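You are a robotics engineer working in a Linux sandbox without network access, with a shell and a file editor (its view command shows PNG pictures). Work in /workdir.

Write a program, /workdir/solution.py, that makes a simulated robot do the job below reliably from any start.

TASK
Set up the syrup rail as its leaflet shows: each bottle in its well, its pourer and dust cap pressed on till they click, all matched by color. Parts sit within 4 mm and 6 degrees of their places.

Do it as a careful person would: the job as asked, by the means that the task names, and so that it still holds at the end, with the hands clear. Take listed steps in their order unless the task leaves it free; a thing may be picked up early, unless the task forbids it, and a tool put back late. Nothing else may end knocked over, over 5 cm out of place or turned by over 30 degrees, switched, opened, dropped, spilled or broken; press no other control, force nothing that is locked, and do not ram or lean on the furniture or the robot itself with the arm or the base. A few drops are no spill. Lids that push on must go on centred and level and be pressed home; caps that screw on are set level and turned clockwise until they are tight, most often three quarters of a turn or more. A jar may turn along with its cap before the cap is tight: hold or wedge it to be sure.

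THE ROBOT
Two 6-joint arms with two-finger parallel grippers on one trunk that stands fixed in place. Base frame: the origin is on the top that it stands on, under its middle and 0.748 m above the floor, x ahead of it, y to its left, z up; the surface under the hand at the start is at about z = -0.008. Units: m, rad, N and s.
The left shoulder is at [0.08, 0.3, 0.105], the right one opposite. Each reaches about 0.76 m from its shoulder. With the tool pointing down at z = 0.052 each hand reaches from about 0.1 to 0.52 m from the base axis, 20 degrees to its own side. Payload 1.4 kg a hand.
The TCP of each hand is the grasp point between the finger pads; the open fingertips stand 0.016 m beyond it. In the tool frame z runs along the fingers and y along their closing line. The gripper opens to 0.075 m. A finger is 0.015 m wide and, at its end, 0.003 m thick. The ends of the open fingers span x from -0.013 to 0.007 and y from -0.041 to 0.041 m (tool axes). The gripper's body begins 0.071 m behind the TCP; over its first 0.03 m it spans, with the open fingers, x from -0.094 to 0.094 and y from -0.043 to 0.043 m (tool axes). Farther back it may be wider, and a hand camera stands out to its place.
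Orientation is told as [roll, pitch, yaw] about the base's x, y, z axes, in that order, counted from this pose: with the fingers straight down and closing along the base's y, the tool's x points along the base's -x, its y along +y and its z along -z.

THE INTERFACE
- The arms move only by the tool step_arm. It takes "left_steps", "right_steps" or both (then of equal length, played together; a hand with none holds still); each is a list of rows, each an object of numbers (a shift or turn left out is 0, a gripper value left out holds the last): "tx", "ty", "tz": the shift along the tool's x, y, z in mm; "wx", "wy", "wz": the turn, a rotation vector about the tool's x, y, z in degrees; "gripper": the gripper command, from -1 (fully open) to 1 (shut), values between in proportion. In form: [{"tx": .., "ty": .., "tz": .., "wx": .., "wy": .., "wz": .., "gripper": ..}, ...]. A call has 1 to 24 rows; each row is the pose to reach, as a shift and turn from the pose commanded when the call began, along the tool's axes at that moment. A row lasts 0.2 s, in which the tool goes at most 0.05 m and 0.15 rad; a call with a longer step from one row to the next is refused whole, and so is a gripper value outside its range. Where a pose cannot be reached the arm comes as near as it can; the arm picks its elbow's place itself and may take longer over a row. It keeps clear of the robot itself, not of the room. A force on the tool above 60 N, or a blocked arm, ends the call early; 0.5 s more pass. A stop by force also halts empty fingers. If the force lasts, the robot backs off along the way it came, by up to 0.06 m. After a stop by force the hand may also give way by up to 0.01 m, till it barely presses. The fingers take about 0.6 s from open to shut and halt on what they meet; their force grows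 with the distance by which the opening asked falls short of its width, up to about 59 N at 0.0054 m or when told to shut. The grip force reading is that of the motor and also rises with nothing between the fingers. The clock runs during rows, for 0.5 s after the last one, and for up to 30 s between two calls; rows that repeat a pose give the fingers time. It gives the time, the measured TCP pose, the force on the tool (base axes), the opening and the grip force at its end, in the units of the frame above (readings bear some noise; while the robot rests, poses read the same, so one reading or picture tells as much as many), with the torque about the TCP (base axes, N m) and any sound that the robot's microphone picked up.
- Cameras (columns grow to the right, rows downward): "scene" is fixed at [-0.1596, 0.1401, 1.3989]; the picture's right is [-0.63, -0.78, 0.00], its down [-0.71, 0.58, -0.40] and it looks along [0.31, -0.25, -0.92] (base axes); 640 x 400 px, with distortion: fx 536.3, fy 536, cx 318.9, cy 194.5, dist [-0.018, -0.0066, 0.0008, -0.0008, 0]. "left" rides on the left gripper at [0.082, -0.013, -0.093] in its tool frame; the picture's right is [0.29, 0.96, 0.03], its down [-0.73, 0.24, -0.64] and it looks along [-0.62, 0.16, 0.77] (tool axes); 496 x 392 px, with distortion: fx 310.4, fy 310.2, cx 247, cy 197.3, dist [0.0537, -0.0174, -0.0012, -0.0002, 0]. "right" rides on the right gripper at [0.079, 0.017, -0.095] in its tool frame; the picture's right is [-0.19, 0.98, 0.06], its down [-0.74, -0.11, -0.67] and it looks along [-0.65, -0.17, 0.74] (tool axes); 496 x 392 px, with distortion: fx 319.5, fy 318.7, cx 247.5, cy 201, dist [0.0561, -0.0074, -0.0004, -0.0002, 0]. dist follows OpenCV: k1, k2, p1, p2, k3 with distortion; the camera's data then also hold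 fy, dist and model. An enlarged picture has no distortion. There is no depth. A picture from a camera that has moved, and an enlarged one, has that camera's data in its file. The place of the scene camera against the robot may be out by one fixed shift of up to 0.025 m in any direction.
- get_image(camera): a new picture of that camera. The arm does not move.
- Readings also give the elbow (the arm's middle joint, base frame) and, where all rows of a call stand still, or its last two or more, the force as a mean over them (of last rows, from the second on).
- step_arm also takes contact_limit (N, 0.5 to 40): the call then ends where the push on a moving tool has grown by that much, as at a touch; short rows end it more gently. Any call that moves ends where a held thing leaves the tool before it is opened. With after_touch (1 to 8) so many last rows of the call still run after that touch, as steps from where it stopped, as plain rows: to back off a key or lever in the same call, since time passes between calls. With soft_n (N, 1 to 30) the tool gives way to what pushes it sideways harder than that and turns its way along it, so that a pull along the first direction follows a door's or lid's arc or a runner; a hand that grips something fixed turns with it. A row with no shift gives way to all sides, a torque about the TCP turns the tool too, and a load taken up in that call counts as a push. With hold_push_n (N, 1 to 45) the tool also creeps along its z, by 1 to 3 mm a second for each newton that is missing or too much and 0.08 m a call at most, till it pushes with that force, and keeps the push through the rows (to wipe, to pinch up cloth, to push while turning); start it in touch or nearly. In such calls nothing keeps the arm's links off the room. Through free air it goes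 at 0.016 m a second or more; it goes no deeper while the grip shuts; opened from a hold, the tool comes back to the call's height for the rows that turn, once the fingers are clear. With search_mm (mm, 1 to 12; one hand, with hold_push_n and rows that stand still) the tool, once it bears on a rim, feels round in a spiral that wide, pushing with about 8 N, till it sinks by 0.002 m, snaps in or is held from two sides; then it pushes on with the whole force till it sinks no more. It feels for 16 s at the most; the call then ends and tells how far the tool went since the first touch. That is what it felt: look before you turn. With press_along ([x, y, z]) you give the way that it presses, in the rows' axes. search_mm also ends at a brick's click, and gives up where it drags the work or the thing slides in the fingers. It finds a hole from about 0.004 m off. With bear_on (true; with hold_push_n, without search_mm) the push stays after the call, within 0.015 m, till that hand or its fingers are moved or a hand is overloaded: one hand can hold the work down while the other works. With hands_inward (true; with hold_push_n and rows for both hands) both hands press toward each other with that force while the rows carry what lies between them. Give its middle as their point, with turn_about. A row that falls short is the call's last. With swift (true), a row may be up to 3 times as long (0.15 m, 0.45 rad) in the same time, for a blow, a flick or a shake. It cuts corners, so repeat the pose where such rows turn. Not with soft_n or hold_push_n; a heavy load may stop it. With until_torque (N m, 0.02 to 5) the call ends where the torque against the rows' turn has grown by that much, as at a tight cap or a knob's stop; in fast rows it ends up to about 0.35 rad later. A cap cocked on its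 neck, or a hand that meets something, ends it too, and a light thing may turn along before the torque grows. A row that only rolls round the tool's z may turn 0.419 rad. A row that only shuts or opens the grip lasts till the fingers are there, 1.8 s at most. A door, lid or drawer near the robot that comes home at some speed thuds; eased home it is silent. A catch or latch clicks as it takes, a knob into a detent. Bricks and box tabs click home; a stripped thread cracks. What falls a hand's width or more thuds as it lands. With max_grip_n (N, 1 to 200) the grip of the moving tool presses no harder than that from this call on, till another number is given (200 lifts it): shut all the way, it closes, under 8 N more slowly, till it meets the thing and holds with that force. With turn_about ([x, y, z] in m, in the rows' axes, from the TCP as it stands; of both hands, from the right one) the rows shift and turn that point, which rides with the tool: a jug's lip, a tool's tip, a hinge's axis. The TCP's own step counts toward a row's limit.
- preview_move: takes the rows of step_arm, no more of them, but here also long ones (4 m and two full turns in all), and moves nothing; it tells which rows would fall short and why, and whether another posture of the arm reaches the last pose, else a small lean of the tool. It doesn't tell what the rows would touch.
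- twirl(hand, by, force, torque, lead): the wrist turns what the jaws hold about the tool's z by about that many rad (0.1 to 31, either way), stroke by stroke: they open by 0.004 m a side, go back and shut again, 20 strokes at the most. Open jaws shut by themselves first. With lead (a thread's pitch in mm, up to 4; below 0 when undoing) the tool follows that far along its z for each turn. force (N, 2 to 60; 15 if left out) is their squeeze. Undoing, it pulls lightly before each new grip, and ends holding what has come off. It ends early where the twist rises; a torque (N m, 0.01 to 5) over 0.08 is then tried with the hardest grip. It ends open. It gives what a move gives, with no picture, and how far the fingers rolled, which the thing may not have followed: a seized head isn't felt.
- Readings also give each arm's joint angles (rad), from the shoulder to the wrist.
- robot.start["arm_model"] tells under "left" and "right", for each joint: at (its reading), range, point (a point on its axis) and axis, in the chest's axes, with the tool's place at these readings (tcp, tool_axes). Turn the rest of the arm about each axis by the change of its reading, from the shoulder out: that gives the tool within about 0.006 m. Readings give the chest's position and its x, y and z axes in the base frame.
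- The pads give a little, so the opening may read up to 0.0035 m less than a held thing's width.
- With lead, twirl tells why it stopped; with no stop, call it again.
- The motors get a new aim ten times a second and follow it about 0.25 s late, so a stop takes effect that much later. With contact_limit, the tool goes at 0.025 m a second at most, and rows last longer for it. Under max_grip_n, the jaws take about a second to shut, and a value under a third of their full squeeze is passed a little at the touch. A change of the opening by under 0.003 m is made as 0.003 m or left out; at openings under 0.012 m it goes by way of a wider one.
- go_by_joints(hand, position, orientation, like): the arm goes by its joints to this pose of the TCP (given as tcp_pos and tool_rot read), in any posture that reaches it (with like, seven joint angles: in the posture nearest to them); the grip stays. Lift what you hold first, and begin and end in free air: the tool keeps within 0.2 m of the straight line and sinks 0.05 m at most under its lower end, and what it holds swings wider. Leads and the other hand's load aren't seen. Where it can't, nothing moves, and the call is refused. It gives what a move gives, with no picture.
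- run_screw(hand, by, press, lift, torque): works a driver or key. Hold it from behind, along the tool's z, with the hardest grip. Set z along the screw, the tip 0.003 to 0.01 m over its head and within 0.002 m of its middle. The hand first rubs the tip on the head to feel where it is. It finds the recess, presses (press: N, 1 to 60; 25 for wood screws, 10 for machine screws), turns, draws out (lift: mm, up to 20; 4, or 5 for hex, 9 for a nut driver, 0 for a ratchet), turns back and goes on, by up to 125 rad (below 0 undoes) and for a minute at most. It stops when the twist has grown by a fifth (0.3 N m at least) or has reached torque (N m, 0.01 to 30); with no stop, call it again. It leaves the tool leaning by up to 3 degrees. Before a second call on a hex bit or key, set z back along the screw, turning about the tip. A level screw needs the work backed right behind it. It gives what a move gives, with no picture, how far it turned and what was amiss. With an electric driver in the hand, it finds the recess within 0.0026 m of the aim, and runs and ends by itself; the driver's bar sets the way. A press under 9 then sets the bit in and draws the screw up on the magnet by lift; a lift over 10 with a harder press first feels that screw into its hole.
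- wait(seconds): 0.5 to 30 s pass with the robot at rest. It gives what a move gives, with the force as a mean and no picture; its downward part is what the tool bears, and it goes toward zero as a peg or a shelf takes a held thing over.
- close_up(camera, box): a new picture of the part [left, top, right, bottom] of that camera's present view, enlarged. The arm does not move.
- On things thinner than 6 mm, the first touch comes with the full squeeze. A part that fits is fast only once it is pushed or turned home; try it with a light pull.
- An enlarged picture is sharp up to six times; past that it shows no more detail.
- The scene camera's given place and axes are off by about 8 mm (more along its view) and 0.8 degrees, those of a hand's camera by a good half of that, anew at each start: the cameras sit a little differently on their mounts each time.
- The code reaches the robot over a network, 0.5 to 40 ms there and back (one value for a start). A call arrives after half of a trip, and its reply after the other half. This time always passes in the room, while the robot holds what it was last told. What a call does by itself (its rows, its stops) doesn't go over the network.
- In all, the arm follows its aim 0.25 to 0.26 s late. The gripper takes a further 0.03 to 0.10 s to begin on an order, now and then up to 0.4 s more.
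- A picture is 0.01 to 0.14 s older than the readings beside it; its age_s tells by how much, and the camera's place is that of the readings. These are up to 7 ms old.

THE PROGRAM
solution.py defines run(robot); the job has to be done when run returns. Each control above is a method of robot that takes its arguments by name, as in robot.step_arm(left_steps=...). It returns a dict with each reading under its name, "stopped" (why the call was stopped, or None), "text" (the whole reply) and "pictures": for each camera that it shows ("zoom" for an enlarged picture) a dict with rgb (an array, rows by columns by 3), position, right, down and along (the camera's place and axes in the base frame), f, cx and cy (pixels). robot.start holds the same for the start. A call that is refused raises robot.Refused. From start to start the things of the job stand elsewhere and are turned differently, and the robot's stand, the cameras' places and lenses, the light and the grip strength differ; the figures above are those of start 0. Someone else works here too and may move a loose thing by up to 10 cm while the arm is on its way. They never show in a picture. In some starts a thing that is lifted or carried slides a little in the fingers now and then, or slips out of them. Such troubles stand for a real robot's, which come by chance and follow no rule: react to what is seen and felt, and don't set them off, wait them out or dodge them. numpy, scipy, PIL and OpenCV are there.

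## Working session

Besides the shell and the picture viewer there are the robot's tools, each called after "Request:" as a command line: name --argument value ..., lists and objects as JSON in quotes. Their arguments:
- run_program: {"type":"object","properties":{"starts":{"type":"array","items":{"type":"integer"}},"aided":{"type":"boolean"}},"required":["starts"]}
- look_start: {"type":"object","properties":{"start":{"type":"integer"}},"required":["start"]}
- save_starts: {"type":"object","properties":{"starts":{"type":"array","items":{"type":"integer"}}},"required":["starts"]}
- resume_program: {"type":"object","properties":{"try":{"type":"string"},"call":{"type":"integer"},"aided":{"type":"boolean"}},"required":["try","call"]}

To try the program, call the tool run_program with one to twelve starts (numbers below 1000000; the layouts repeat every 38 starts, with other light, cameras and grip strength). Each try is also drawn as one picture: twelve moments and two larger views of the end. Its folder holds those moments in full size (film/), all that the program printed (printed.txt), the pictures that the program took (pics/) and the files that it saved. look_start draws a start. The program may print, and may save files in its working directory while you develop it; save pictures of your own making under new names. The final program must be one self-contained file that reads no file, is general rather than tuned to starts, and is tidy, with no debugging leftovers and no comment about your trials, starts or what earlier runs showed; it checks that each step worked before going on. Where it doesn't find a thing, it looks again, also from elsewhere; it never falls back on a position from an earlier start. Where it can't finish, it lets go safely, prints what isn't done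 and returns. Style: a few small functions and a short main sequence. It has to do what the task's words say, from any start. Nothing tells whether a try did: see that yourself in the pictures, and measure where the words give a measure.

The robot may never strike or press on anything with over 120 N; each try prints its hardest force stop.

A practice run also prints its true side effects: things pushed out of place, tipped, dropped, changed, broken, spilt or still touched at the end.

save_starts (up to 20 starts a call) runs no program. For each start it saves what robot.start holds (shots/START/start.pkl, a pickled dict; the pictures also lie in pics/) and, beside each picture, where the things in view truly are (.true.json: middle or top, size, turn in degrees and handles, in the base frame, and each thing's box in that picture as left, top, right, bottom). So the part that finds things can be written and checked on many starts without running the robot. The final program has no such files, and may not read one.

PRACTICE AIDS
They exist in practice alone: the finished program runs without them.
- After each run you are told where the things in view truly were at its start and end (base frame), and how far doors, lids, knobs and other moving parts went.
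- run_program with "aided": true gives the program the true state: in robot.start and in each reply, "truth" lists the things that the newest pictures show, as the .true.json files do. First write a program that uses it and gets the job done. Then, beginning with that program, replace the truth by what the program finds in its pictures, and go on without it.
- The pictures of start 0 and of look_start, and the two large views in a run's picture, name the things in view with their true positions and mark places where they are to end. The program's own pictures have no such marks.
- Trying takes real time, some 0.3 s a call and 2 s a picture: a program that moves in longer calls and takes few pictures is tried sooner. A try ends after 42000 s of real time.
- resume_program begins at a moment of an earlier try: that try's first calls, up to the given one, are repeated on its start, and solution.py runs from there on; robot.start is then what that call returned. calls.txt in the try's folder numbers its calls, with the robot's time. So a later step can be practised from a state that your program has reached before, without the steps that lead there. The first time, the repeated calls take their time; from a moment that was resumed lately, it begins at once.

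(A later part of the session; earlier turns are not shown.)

Request:
run_program --starts '[132,2280,2281,2282,2284,2285,2287,2289,2290,2293,2294,2296]' --aided false

```text
start 132: the program ran to its end; ended at 1402 s after 1040 calls; force stops 0; side effects: none; picture: runs/044_start132/film.png
truly, at the start (base frame, m): syrup rail middle [0.261, -0.15, 0.017], turned -94.0 degrees; mint bottle middle [0.375, 0.038, 0.069], turned -36.0 degrees; grenadine bottle middle [0.441, 0.145, 0.069], turned 92.0 degrees; honey bottle middle [0.254, 0.071, 0.061], turned 63.0 degrees; curacao bottle middle [0.345, 0.161, 0.069], turned 147.0 degrees; green pourer middle [0.401, -0.665, 0.012], turned -164.0 degrees; green dust cap middle [0.164, -0.38, 0.003], turned 123.0 degrees; red pourer middle [0.381, -0.379, 0.009], turned 92.0 degrees; red dust cap middle [0.15, -0.584, 0.003], turned 71.0 degrees; yellow pourer middle [0.251, -0.557, 0.037], turned -131.0 degrees; yellow dust cap middle [0.23, -0.329, 0.01], turned 36.0 degrees; blue pourer middle [0.252, -0.439, 0.017], turned 4.0 degrees; blue dust cap middle [0.167, -0.492, 0.01], turned 118.0 degrees; syrup rail leaflet middle [0.554, -0.234, 0.124], turned -104.0 degrees; syrup bottle board middle [0.385, 0.105, 0.003], turned -99.0 degrees; pourer board middle [0.251, -0.459, 0.009], turned -120.0 degrees
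truly, at the end (base frame, m): syrup rail middle [0.261, -0.15, 0.017], turned -94.0 degrees; mint bottle middle [0.268, -0.049, 0.073], turned -60.0 degrees; grenadine bottle middle [0.263, -0.116, 0.073], turned 97.0 degrees; curacao bottle middle [0.252, -0.252, 0.073], turned -179.0 degrees; green pourer middle [0.268, -0.049, 0.153], turned -106.0 degrees; yellow pourer middle [0.259, -0.184, 0.153], turned -117.0 degrees; yellow dust cap middle [0.259, -0.184, 0.176], turned 180.0 degrees; blue pourer middle [0.252, -0.252, 0.153], turned 155.0 degrees; blue dust cap middle [0.252, -0.252, 0.176], turned 172.0 degrees; pourer board middle [0.251, -0.459, 0.009], turned -120.0 degrees; folded green t-shirt middle [-0.02, -0.762, 0.024]; folded green t-shirt middle [-0.014, -0.756, 0.005]

start 2280: the program ran to its end; ended at 1861 s after 1336 calls; force stops 0; side effects: none; picture: runs/044_start2280/film.png
truly, at the start (base frame, m): syrup rail middle [0.296, -0.191, 0.014], turned -106.0 degrees; mint bottle middle [0.376, 0.011, 0.064], turned 25.0 degrees; grenadine bottle middle [0.225, 0.116, 0.057], turned 3.0 degrees; honey bottle middle [0.284, 0.036, 0.064], turned 117.0 degrees; curacao bottle middle [0.448, 0.174, 0.057], turned 38.0 degrees; green pourer middle [0.22, -0.538, 0.016], turned 145.0 degrees; green dust cap middle [0.189, -0.486, 0.007], turned -154.0 degrees; red pourer middle [0.253, -0.428, 0.013], turned 165.0 degrees; red dust cap middle [0.119, -0.601, 0.007], turned -57.0 degrees; yellow pourer middle [0.308, -0.634, 0.006], turned -102.0 degrees; yellow dust cap middle [0.148, -0.378, 0.003], turned 88.0 degrees; blue pourer middle [0.311, -0.498, 0.013], turned 138.0 degrees; blue dust cap middle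 [0.171, -0.542, 0.007], turned 59.0 degrees; syrup rail leaflet middle [0.511, -0.196, 0.116], turned -105.0 degrees; syrup bottle board middle [0.343, 0.07, 0.0], turned -105.0 degrees; pourer board middle [0.205, -0.519, 0.006], turned -102.0 degrees
truly, at the end (base frame, m): syrup rail middle [0.296, -0.191, 0.014], turned -106.0 degrees; mint bottle middle [0.324, -0.094, 0.068], turned -80.0 degrees; grenadine bottle middle [0.304, -0.158, 0.068], turned 47.0 degrees; honey bottle middle [0.287, -0.223, 0.068], turned -173.0 degrees; curacao bottle middle [0.268, -0.287, 0.068], turned 37.0 degrees; green dust cap middle [0.324, -0.094, 0.169], turned -151.0 degrees; red pourer middle [0.304, -0.158, 0.146], turned 177.0 degrees; yellow pourer middle [0.287, -0.223, 0.146], turned -68.0 degrees; yellow dust cap middle [0.287, -0.223, 0.169], turned 87.0 degrees; blue pourer middle [0.268, -0.287, 0.146], turned -176.0 degrees; blue dust cap middle [0.268, -0.287, 0.169], turned 167.0 degrees; pourer board middle [0.205, -0.519, 0.006], turned -102.0 degrees; folded green t-shirt middle [-0.032, -0.808, 0.021]; folded green t-shirt middle [-0.032, -0.799, 0.002]

start 2281: the program ran to its end; ended at 2106 s after 1479 calls; force stops 0; side effects: none; picture: runs/044_start2281/film.png
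truly, at the start (base frame, m): syrup rail middle [0.286, -0.234, 0.02], turned -45.0 degrees; mint bottle middle [0.386, 0.0, 0.072], turned 7.0 degrees; grenadine bottle middle [0.244, 0.175, 0.064], turned 70.0 degrees; honey bottle middle [0.425, 0.089, 0.072], turned 82.0 degrees; curacao bottle middle [0.289, 0.092, 0.072], turned -179.0 degrees; green pourer middle [0.405, -0.604, 0.011], turned 120.0 degrees; green dust cap middle [0.208, -0.513, 0.012], turned -58.0 degrees; red pourer middle [0.37, -0.502, 0.019], turned 157.0 degrees; red dust cap middle [0.216, -0.579, 0.012], turned -64.0 degrees; yellow pourer middle [0.348, -0.661, 0.011], turned -1.0 degrees; yellow dust cap middle [0.19, -0.38, 0.005], turned -118.0 degrees; blue pourer middle [0.288, -0.524, 0.019], turned 133.0 degrees; blue dust cap middle [0.181, -0.554, 0.013], turned -38.0 degrees; folded green t-shirt middle [0.015, -0.792, 0.026]; folded green t-shirt middle [0.023, -0.793, 0.007]; pourer board middle [0.272, -0.546, 0.011], turned -104.0 degrees
truly, at the end (base frame, m): syrup rail middle [0.286, -0.234, 0.02], turned -45.0 degrees; mint bottle middle [0.212, -0.163, 0.076], turned -80.0 degrees; grenadine bottle middle [0.262, -0.21, 0.076], turned 128.0 degrees; honey bottle middle [0.311, -0.259, 0.076], turned 108.0 degrees; curacao bottle middle [0.36, -0.307, 0.076], turned 87.0 degrees; green pourer middle [0.212, -0.163, 0.156], turned -89.0 degrees; green dust cap middle [0.212, -0.163, 0.179], turned 60.0 degrees; red pourer middle [0.262, -0.21, 0.156], turned 163.0 degrees; red dust cap middle [0.262, -0.21, 0.179], turned -109.0 degrees; yellow pourer middle [0.311, -0.259, 0.156], turned -162.0 degrees; yellow dust cap middle [0.311, -0.259, 0.179], turned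 76.0 degrees; blue pourer middle [0.36, -0.307, 0.156], turned 23.0 degrees; blue dust cap middle [0.36, -0.307, 0.179], turned -140.0 degrees; pourer board middle [0.272, -0.546, 0.011], turned -104.0 degrees; folded green t-shirt middle [0.015, -0.792, 0.026]; folded green t-shirt middle [0.023, -0.793, 0.007]

start 2282: the program ran to its end; ended at 1547 s after 1128 calls; force stops 0; side effects: none; picture: runs/044_start2282/film.png
truly, at the start (base frame, m): syrup rail middle [0.301, 0.08, 0.022], turned -68.0 degrees; mint bottle middle [0.369, 0.305, 0.067], turned -154.0 degrees; grenadine bottle middle [0.177, 0.413, 0.075], turned 61.0 degrees; honey bottle middle [0.323, 0.399, 0.075], turned 127.0 degrees; curacao bottle middle [0.195, 0.338, 0.075], turned 78.0 degrees; green pourer middle [0.339, -0.294, 0.021], turned -178.0 degrees; green dust cap middle [0.274, -0.207, 0.014], turned 158.0 degrees; red pourer middle [0.384, -0.2, 0.041], turned -131.0 degrees; red dust cap middle [0.26, -0.394, 0.01], turned -31.0 degrees; yellow pourer middle [0.513, -0.265, 0.013], turned 40.0 degrees; yellow dust cap middle [0.294, -0.154, 0.014], turned -162.0 degrees; blue pourer middle [0.365, -0.165, 0.042], turned 52.0 degrees; blue dust cap middle [0.245, -0.267, 0.014], turned -79.0 degrees; pourer board middle [0.324, -0.257, 0.013], turned -84.0 degrees; syrup bottle board middle [0.259, 0.369, 0.007], turned -110.0 degrees; syrup rail leaflet middle [0.565, 0.109, 0.13], turned -85.0 degrees
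truly, at the end (base frame, m): syrup rail middle [0.301, 0.08, 0.022], turned -68.0 degrees; mint bottle middle [0.263, 0.177, 0.079], turned -166.0 degrees; grenadine bottle middle [0.289, 0.114, 0.079], turned -40.0 degrees; honey bottle middle [0.315, 0.048, 0.079], turned 112.0 degrees; curacao bottle middle [0.342, -0.016, 0.079], turned -30.0 degrees; green pourer middle [0.263, 0.177, 0.161], turned -94.0 degrees; green dust cap middle [0.263, 0.177, 0.185], turned -163.0 degrees; red pourer middle [0.289, 0.114, 0.161], turned -109.0 degrees; red dust cap middle [0.289, 0.114, 0.185], turned -152.0 degrees; yellow pourer middle [0.315, 0.048, 0.161], turned 168.0 degrees; yellow dust cap middle [0.315, 0.048, 0.185], turned -145.0 degrees; blue pourer middle [0.342, -0.016, 0.161], turned 9.0 degrees; blue dust cap middle [0.342, -0.016, 0.185], turned -85.0 degrees; folded green t-shirt middle [0.177, -0.624, 0.027]; folded green t-shirt middle [0.181, -0.616, 0.008]; syrup bottle board middle [0.259, 0.369, 0.007], turned -110.0 degrees

start 2284: the simulator could not run this start; take another

start 2285: the simulator could not run this start; take another

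start 2287: the program ran to its end; ended at 1367 s after 983 calls; force stops 0; side effects: none; picture: runs/044_start2287/film.png
truly, at the start (base frame, m): syrup rail middle [0.302, -0.06, 0.018], turned 20.0 degrees; mint bottle middle [0.448, 0.122, 0.071], turned -93.0 degrees; grenadine bottle middle [0.348, 0.294, 0.071], turned -166.0 degrees; honey bottle middle [0.2, 0.131, 0.018], turned -87.0 degrees; curacao bottle middle [0.599, 0.16, 0.019], turned 72.0 degrees; green pourer middle [0.303, -0.475, 0.037], turned 6.0 degrees; green dust cap middle [0.175, -0.395, 0.003], turned 166.0 degrees; red pourer middle [0.446, -0.427, 0.013], turned 15.0 degrees; red dust cap middle [0.167, -0.437, 0.003], turned 153.0 degrees; yellow pourer middle [0.236, -0.53, 0.018], turned 130.0 degrees; yellow dust cap middle [0.218, -0.276, 0.003], turned -46.0 degrees; blue pourer middle [0.35, -0.411, 0.038], turned -169.0 degrees; blue dust cap middle [0.211, -0.411, 0.02], turned 141.0 degrees; syrup bottle board middle [0.409, 0.181, 0.003], turned -102.0 degrees; pourer board middle [0.292, -0.419, 0.009], turned -112.0 degrees; folded green t-shirt middle [0.021, -0.7, 0.024]
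truly, at the end (base frame, m): syrup rail middle [0.302, -0.06, 0.018], turned 20.0 degrees; mint bottle middle [0.203, -0.097, 0.075], turned 11.0 degrees; grenadine bottle middle [0.27, -0.071, 0.075], turned 32.0 degrees; honey bottle middle [0.336, -0.047, 0.075], turned -116.0 degrees; curacao bottle middle [0.4, -0.024, 0.075], turned 48.0 degrees; green pourer middle [0.203, -0.097, 0.158], turned -16.0 degrees; green dust cap middle [0.203, -0.097, 0.182], turned -164.0 degrees; red pourer middle [0.27, -0.071, 0.158], turned 73.0 degrees; red dust cap middle [0.27, -0.071, 0.182], turned -89.0 degrees; yellow pourer middle [0.336, -0.047, 0.158], turned 163.0 degrees; yellow dust cap middle [0.336, -0.047, 0.182], turned -71.0 degrees; blue pourer middle [0.4, -0.024, 0.158], turned -102.0 degrees; blue dust cap middle [0.4, -0.024, 0.182], turned -146.0 degrees; pourer board middle [0.292, -0.419, 0.009], turned -112.0 degrees; folded green t-shirt middle [0.021, -0.7, 0.024]; green t-shirt middle [0.371, -0.802, 0.036], its own corners (two of the hem, then the upper outer ends) [[0.248, -0.731, -0.003], [0.376, -0.784, -0.003], [0.272, -0.859, -0.002], [0.32, -0.711, -0.004]], the middle of its top edge [0.506, -0.839, 0.005], 13% lying open

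start 2289: the program ran to its end; ended at 2097 s after 1486 calls; force stops 0; side effects: none; picture: runs/044_start2289/film.png
truly, at the start (base frame, m): syrup rail middle [0.294, -0.199, 0.021], turned 14.0 degrees; mint bottle middle [0.458, -0.066, 0.067], turned -92.0 degrees; grenadine bottle middle [0.383, 0.255, 0.021], turned 2.0 degrees; curacao bottle middle [0.586, 0.13, 0.021], turned -84.0 degrees; green pourer middle [0.216, -0.625, 0.02], turned -57.0 degrees; green dust cap middle [0.148, -0.464, 0.014], turned 121.0 degrees; red pourer middle [0.361, -0.441, 0.013], turned -59.0 degrees; red dust cap middle [0.119, -0.612, 0.014], turned -46.0 degrees; yellow pourer middle [0.236, -0.682, 0.02], turned 67.0 degrees; yellow dust cap middle [0.225, -0.399, 0.005], turned 73.0 degrees; blue pourer middle [0.353, -0.538, 0.013], turned -55.0 degrees; blue dust cap middle [0.129, -0.581, 0.014], turned 110.0 degrees; syrup rail leaflet middle [0.553, -0.297, 0.129], turned -103.0 degrees; syrup bottle board middle [0.401, 0.063, 0.006], turned -85.0 degrees; pourer board middle [0.219, -0.547, 0.013], turned -113.0 degrees
truly, at the end (base frame, m): syrup rail middle [0.294, -0.199, 0.021], turned 14.0 degrees; mint bottle middle [0.189, -0.224, 0.08], turned -64.0 degrees; grenadine bottle middle [0.26, -0.207, 0.08], turned 104.0 degrees; honey bottle middle [0.33, -0.191, 0.08], turned 172.0 degrees; curacao bottle middle [0.399, -0.173, 0.08], turned 141.0 degrees; green pourer middle [0.189, -0.224, 0.164], turned 40.0 degrees; green dust cap middle [0.189, -0.224, 0.188], turned 87.0 degrees; red pourer middle [0.26, -0.207, 0.164], turned 69.0 degrees; red dust cap middle [0.26, -0.207, 0.188], turned -139.0 degrees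; yellow pourer middle [0.33, -0.191, 0.164], turned 84.0 degrees; blue pourer middle [0.399, -0.173, 0.164], turned 60.0 degrees; blue dust cap middle [0.399, -0.173, 0.188], turned -103.0 degrees; pourer board middle [0.219, -0.547, 0.013], turned -113.0 degrees; folded green t-shirt middle [-0.032, -0.824, 0.026]; folded green t-shirt middle [-0.023, -0.824, 0.008]

start 2290: the program ran to its end; ended at 1782 s after 1256 calls; force stops 0; side effects: none; picture: runs/044_start2290/film.png
truly, at the start (base frame, m): syrup rail middle [0.336, -0.1, 0.02], turned -87.0 degrees; mint bottle middle [0.381, 0.154, 0.071], turned -12.0 degrees; grenadine bottle middle [0.176, 0.313, 0.019], turned -93.0 degrees; honey bottle middle [0.24, 0.128, 0.071], turned -80.0 degrees; curacao bottle middle [0.369, 0.387, 0.019], turned 3.0 degrees; green pourer middle [0.42, -0.447, 0.019], turned 166.0 degrees; green dust cap middle [0.269, -0.368, 0.013], turned -127.0 degrees; red pourer middle [0.412, -0.331, 0.019], turned -156.0 degrees; red dust cap middle [0.316, -0.463, 0.013], turned 39.0 degrees; yellow pourer middle [0.364, -0.584, 0.015], turned 122.0 degrees; yellow dust cap middle [0.221, -0.338, 0.005], turned -128.0 degrees; blue pourer middle [0.344, -0.364, 0.019], turned -141.0 degrees; blue dust cap middle [0.199, -0.401, 0.005], turned 169.0 degrees; syrup bottle board middle [0.335, 0.203, 0.006], turned -91.0 degrees; folded green t-shirt middle [0.122, -0.719, 0.026]; folded green t-shirt middle [0.127, -0.712, 0.007]
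truly, at the end (base frame, m): syrup rail middle [0.336, -0.1, 0.02], turned -87.0 degrees; mint bottle middle [0.331, 0.001, 0.074], turned -24.0 degrees; grenadine bottle middle [0.335, -0.066, 0.074], turned 77.0 degrees; honey bottle middle [0.339, -0.133, 0.074], turned 9.0 degrees; curacao bottle middle [0.341, -0.201, 0.074], turned -69.0 degrees; green pourer middle [0.331, 0.001, 0.153], turned -142.0 degrees; green dust cap middle [0.331, 0.001, 0.176], turned -151.0 degrees; red pourer middle [0.335, -0.066, 0.153], turned 168.0 degrees; red dust cap middle [0.335, -0.066, 0.176], turned -179.0 degrees; yellow pourer middle [0.339, -0.133, 0.153], turned -60.0 degrees; yellow dust cap middle [0.339, -0.133, 0.176], turned -10.0 degrees; blue pourer middle [0.341, -0.201, 0.153], turned 119.0 degrees; blue dust cap middle [0.341, -0.201, 0.176], turned -140.0 degrees; folded green t-shirt middle [0.122, -0.719, 0.026]; folded green t-shirt middle [0.127, -0.712, 0.007]; pourer board middle [0.337, -0.38, 0.012], turned -91.0 degrees

start 2293: the program ran to its end; ended at 1565 s after 1155 calls; force stops 0; side effects: none; picture: runs/044_start2293/film.png
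truly, at the start (base frame, m): syrup rail middle [0.365, -0.002, 0.017], turned -179.0 degrees; mint bottle middle [0.421, 0.207, 0.068], turned 5.0 degrees; grenadine bottle middle [0.207, 0.393, 0.016], turned 40.0 degrees; honey bottle middle [0.33, 0.174, 0.068], turned 177.0 degrees; curacao bottle middle [0.388, 0.298, 0.068], turned -104.0 degrees; green pourer middle [0.462, -0.347, 0.016], turned -147.0 degrees; green dust cap middle [0.41, -0.315, 0.01], turned -26.0 degrees; red pourer middle [0.523, -0.241, 0.016], turned -104.0 degrees; red dust cap middle [0.38, -0.463, 0.002], turned -6.0 degrees; yellow pourer middle [0.535, -0.426, 0.036], turned 130.0 degrees; yellow dust cap middle [0.374, -0.313, 0.01], turned 33.0 degrees; blue pourer middle [0.679, -0.291, 0.009], turned -1.0 degrees; blue dust cap middle [0.439, -0.414, 0.01], turned 3.0 degrees; syrup bottle board middle [0.359, 0.236, 0.003], turned -70.0 degrees; pourer board middle [0.464, -0.361, 0.009], turned -72.0 degrees; syrup rail leaflet middle [0.617, 0.039, 0.123], turned -80.0 degrees
truly, at the end (base frame, m): syrup rail middle [0.365, -0.002, 0.017], turned -179.0 degrees; mint bottle middle [0.467, 0.0, 0.072], turned 62.0 degrees; grenadine bottle middle [0.4, 0.0, 0.072], turned -125.0 degrees; honey bottle middle [0.332, -0.001, 0.072], turned -165.0 degrees; curacao bottle middle [0.264, -0.002, 0.072], turned -72.0 degrees; green pourer middle [0.467, 0.0, 0.152], turned -121.0 degrees; green dust cap middle [0.467, 0.0, 0.174], turned -145.0 degrees; red pourer middle [0.4, 0.0, 0.152], turned -119.0 degrees; red dust cap middle [0.4, 0.0, 0.174], turned -79.0 degrees; yellow pourer middle [0.332, -0.001, 0.152], turned 107.0 degrees; yellow dust cap middle [0.332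, -0.001, 0.174], turned -145.0 degrees; blue pourer middle [0.264, -0.002, 0.152], turned 16.0 degrees; blue dust cap middle [0.264, -0.002, 0.174], turned -142.0 degrees; folded green t-shirt middle [0.314, -0.692, 0.023]; syrup bottle board middle [0.358, 0.236, 0.003], turned -70.0 degrees; pourer board middle [0.464, -0.36, 0.009], turned -72.0 degrees

start 2294: the program ran to its end; ended at 1791 s after 1296 calls; force stops 0; side effects: none; picture: runs/044_start2294/film.png
truly, at the start (base frame, m): syrup rail middle [0.283, -0.073, 0.015], turned 166.0 degrees; mint bottle middle [0.461, 0.149, 0.067], turned -60.0 degrees; grenadine bottle middle [0.361, 0.329, 0.067], turned -20.0 degrees; honey bottle middle [0.19, 0.169, 0.014], turned -71.0 degrees; curacao bottle middle [0.456, 0.301, 0.067], turned -15.0 degrees; green pourer middle [0.368, -0.381, 0.014], turned 142.0 degrees; green dust cap middle [0.237, -0.212, 0.004], turned 131.0 degrees; red pourer middle [0.339, -0.225, 0.014], turned 151.0 degrees; red dust cap middle [0.216, -0.462, 0.0], turned -94.0 degrees; yellow pourer middle [0.299, -0.419, 0.034], turned -135.0 degrees; yellow dust cap middle [0.295, -0.199, 0.008], turned -113.0 degrees; blue pourer middle [0.401, -0.305, 0.015], turned 143.0 degrees; blue dust cap middle [0.206, -0.362, 0.008], turned -95.0 degrees; syrup bottle board middle [0.394, 0.268, 0.001], turned -106.0 degrees; pourer board middle [0.309, -0.32, 0.006], turned -112.0 degrees; syrup rail leaflet middle [0.582, -0.064, 0.118], turned -97.0 degrees
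truly, at the end (base frame, m): syrup rail middle [0.283, -0.073, 0.015], turned 166.0 degrees; mint bottle middle [0.384, -0.098, 0.071], turned -94.0 degrees; grenadine bottle middle [0.318, -0.08, 0.071], turned -42.0 degrees; honey bottle middle [0.25, -0.063, 0.071], turned 61.0 degrees; curacao bottle middle [0.183, -0.047, 0.071], turned -66.0 degrees; green pourer middle [0.384, -0.098, 0.153], turned 166.0 degrees; green dust cap middle [0.384, -0.098, 0.176], turned 130.0 degrees; red pourer middle [0.318, -0.08, 0.153], turned -79.0 degrees; red dust cap middle [0.318, -0.08, 0.176], turned -125.0 degrees; yellow pourer middle [0.25, -0.063, 0.153], turned -143.0 degrees; yellow dust cap middle [0.25, -0.063, 0.176], turned -61.0 degrees; blue pourer middle [0.183, -0.047, 0.153], turned -118.0 degrees; blue dust cap middle [0.183, -0.047, 0.176], turned -162.0 degrees; folded green t-shirt middle [0.057, -0.607, 0.021]; folded green t-shirt middle [0.064, -0.603, 0.002]; pourer board middle [0.309, -0.32, 0.006], turned -112.0 degrees

start 2296: the program ran to its end; ended at 2643 s after 1771 calls; force stops 0; side effects: none; picture: runs/044_start2296/film.png
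truly, at the start (base frame, m): syrup rail middle [0.28, -0.149, 0.018], turned -89.0 degrees; mint bottle middle [0.43, 0.024, 0.054], turned -90.0 degrees; grenadine bottle middle [0.121, 0.102, 0.019], turned 89.0 degrees; honey bottle middle [0.237, 0.072, 0.071], turned -100.0 degrees; curacao bottle middle [0.398, 0.306, 0.018], turned -5.0 degrees; green pourer middle [0.324, -0.489, 0.037], turned -157.0 degrees; green dust cap middle [0.289, -0.406, 0.011], turned -120.0 degrees; red pourer middle [0.379, -0.344, 0.017], turned -170.0 degrees; red dust cap middle [0.178, -0.575, 0.003], turned -24.0 degrees; yellow pourer middle [0.378, -0.551, 0.017], turned 164.0 degrees; yellow dust cap middle [0.232, -0.372, 0.011], turned 49.0 degrees; blue pourer middle [0.389, -0.429, 0.017], turned 32.0 degrees; blue dust cap middle [0.176, -0.513, 0.003], turned 17.0 degrees; syrup rail leaflet middle [0.538, -0.16, 0.128], turned -90.0 degrees; pourer board middle [0.302, -0.452, 0.01], turned -96.0 degrees; syrup bottle board middle [0.29, 0.118, 0.004], turned -94.0 degrees
truly, at the end (base frame, m): syrup rail middle [0.28, -0.149, 0.018], turned -89.0 degrees; mint bottle middle [0.28, -0.044, 0.075], turned -100.0 degrees; grenadine bottle middle [0.28, -0.113, 0.075], turned -143.0 degrees; honey bottle middle [0.28, -0.184, 0.075], turned 5.0 degrees; curacao bottle middle [0.282, -0.255, 0.075], turned -92.0 degrees; green pourer middle [0.28, -0.044, 0.157], turned -130.0 degrees; green dust cap middle [0.28, -0.044, 0.18], turned -176.0 degrees; red pourer middle [0.28, -0.113, 0.157], turned 167.0 degrees; red dust cap middle [0.28, -0.113, 0.18], turned -159.0 degrees; yellow pourer middle [0.28, -0.184, 0.157], turned 132.0 degrees; yellow dust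 cap middle [0.28, -0.184, 0.18], turned 163.0 degrees; blue pourer middle [0.282, -0.255, 0.157], turned -142.0 degrees; blue dust cap middle [0.282, -0.255, 0.18], turned 121.0 degrees; pourer board middle [0.302, -0.452, 0.01], turned -96.0 degrees; folded green t-shirt middle [0.105, -0.788, 0.024]; folded green t-shirt middle [0.111, -0.782, 0.005]
```

```bash
cd /workdir; wc -c runs/044_start*/printed.txt; python - <<'E'
import glob
from PIL import Image, ImageDraw
ims=[]
for k in (132,2280,2289):
    fs=sorted(glob.glob(f'runs/044_start{k}/film/*'))
    ps=sorted(glob.glob(f'runs/044_start{k}/pics/*.png'), key=lambda p:int(p.split('/')[-1].split('_')[0]))
    print(k,len(ps),ps[-4:])
    for f in [fs[11]]+ps[-2:]:
        t=Image.open(f).convert('RGB'); t.thumbnail((560,400)); ImageDraw.Draw(t).text((5,5),f[5:],fill='red'); ims.append(t)
M=Image.new('RGB',(560*3,400*3))
for i,t in enumerate(ims): M.paste(t,(560*(i%3),400*(i//3)))
M.save('tmp/end044.png')
E
```

```text
0 runs/044_start132/printed.txt
0 runs/044_start2280/printed.txt
0 runs/044_start2281/printed.txt
0 runs/044_start2282/printed.txt
0 runs/044_start2287/printed.txt
0 runs/044_start2289/printed.txt
0 runs/044_start2290/printed.txt
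0 runs/044_start2293/printed.txt
0 runs/044_start2294/printed.txt
0 runs/044_start2296/printed.txt
0 total
132 236 ['runs/044_start132/pics/1080_zoom.png', 'runs/044_start132/pics/1081_zoom.png', 'runs/044_start132/pics/1090_zoom.png', 'runs/044_start132/pics/1092_zoom.png']
2280 263 ['runs/044_start2280/pics/1358_zoom.png', 'runs/044_start2280/pics/1360_zoom.png', 'runs/044_start2280/pics/1383_zoom.png', 'runs/044_start2280/pics/1385_zoom.png']
2289 322 ['runs/044_start2289/pics/1532_zoom.png', 'runs/044_start2289/pics/1533_zoom.png', 'runs/044_start2289/pics/1542_zoom.png', 'runs/044_start2289/pics/1544_zoom.png']
```

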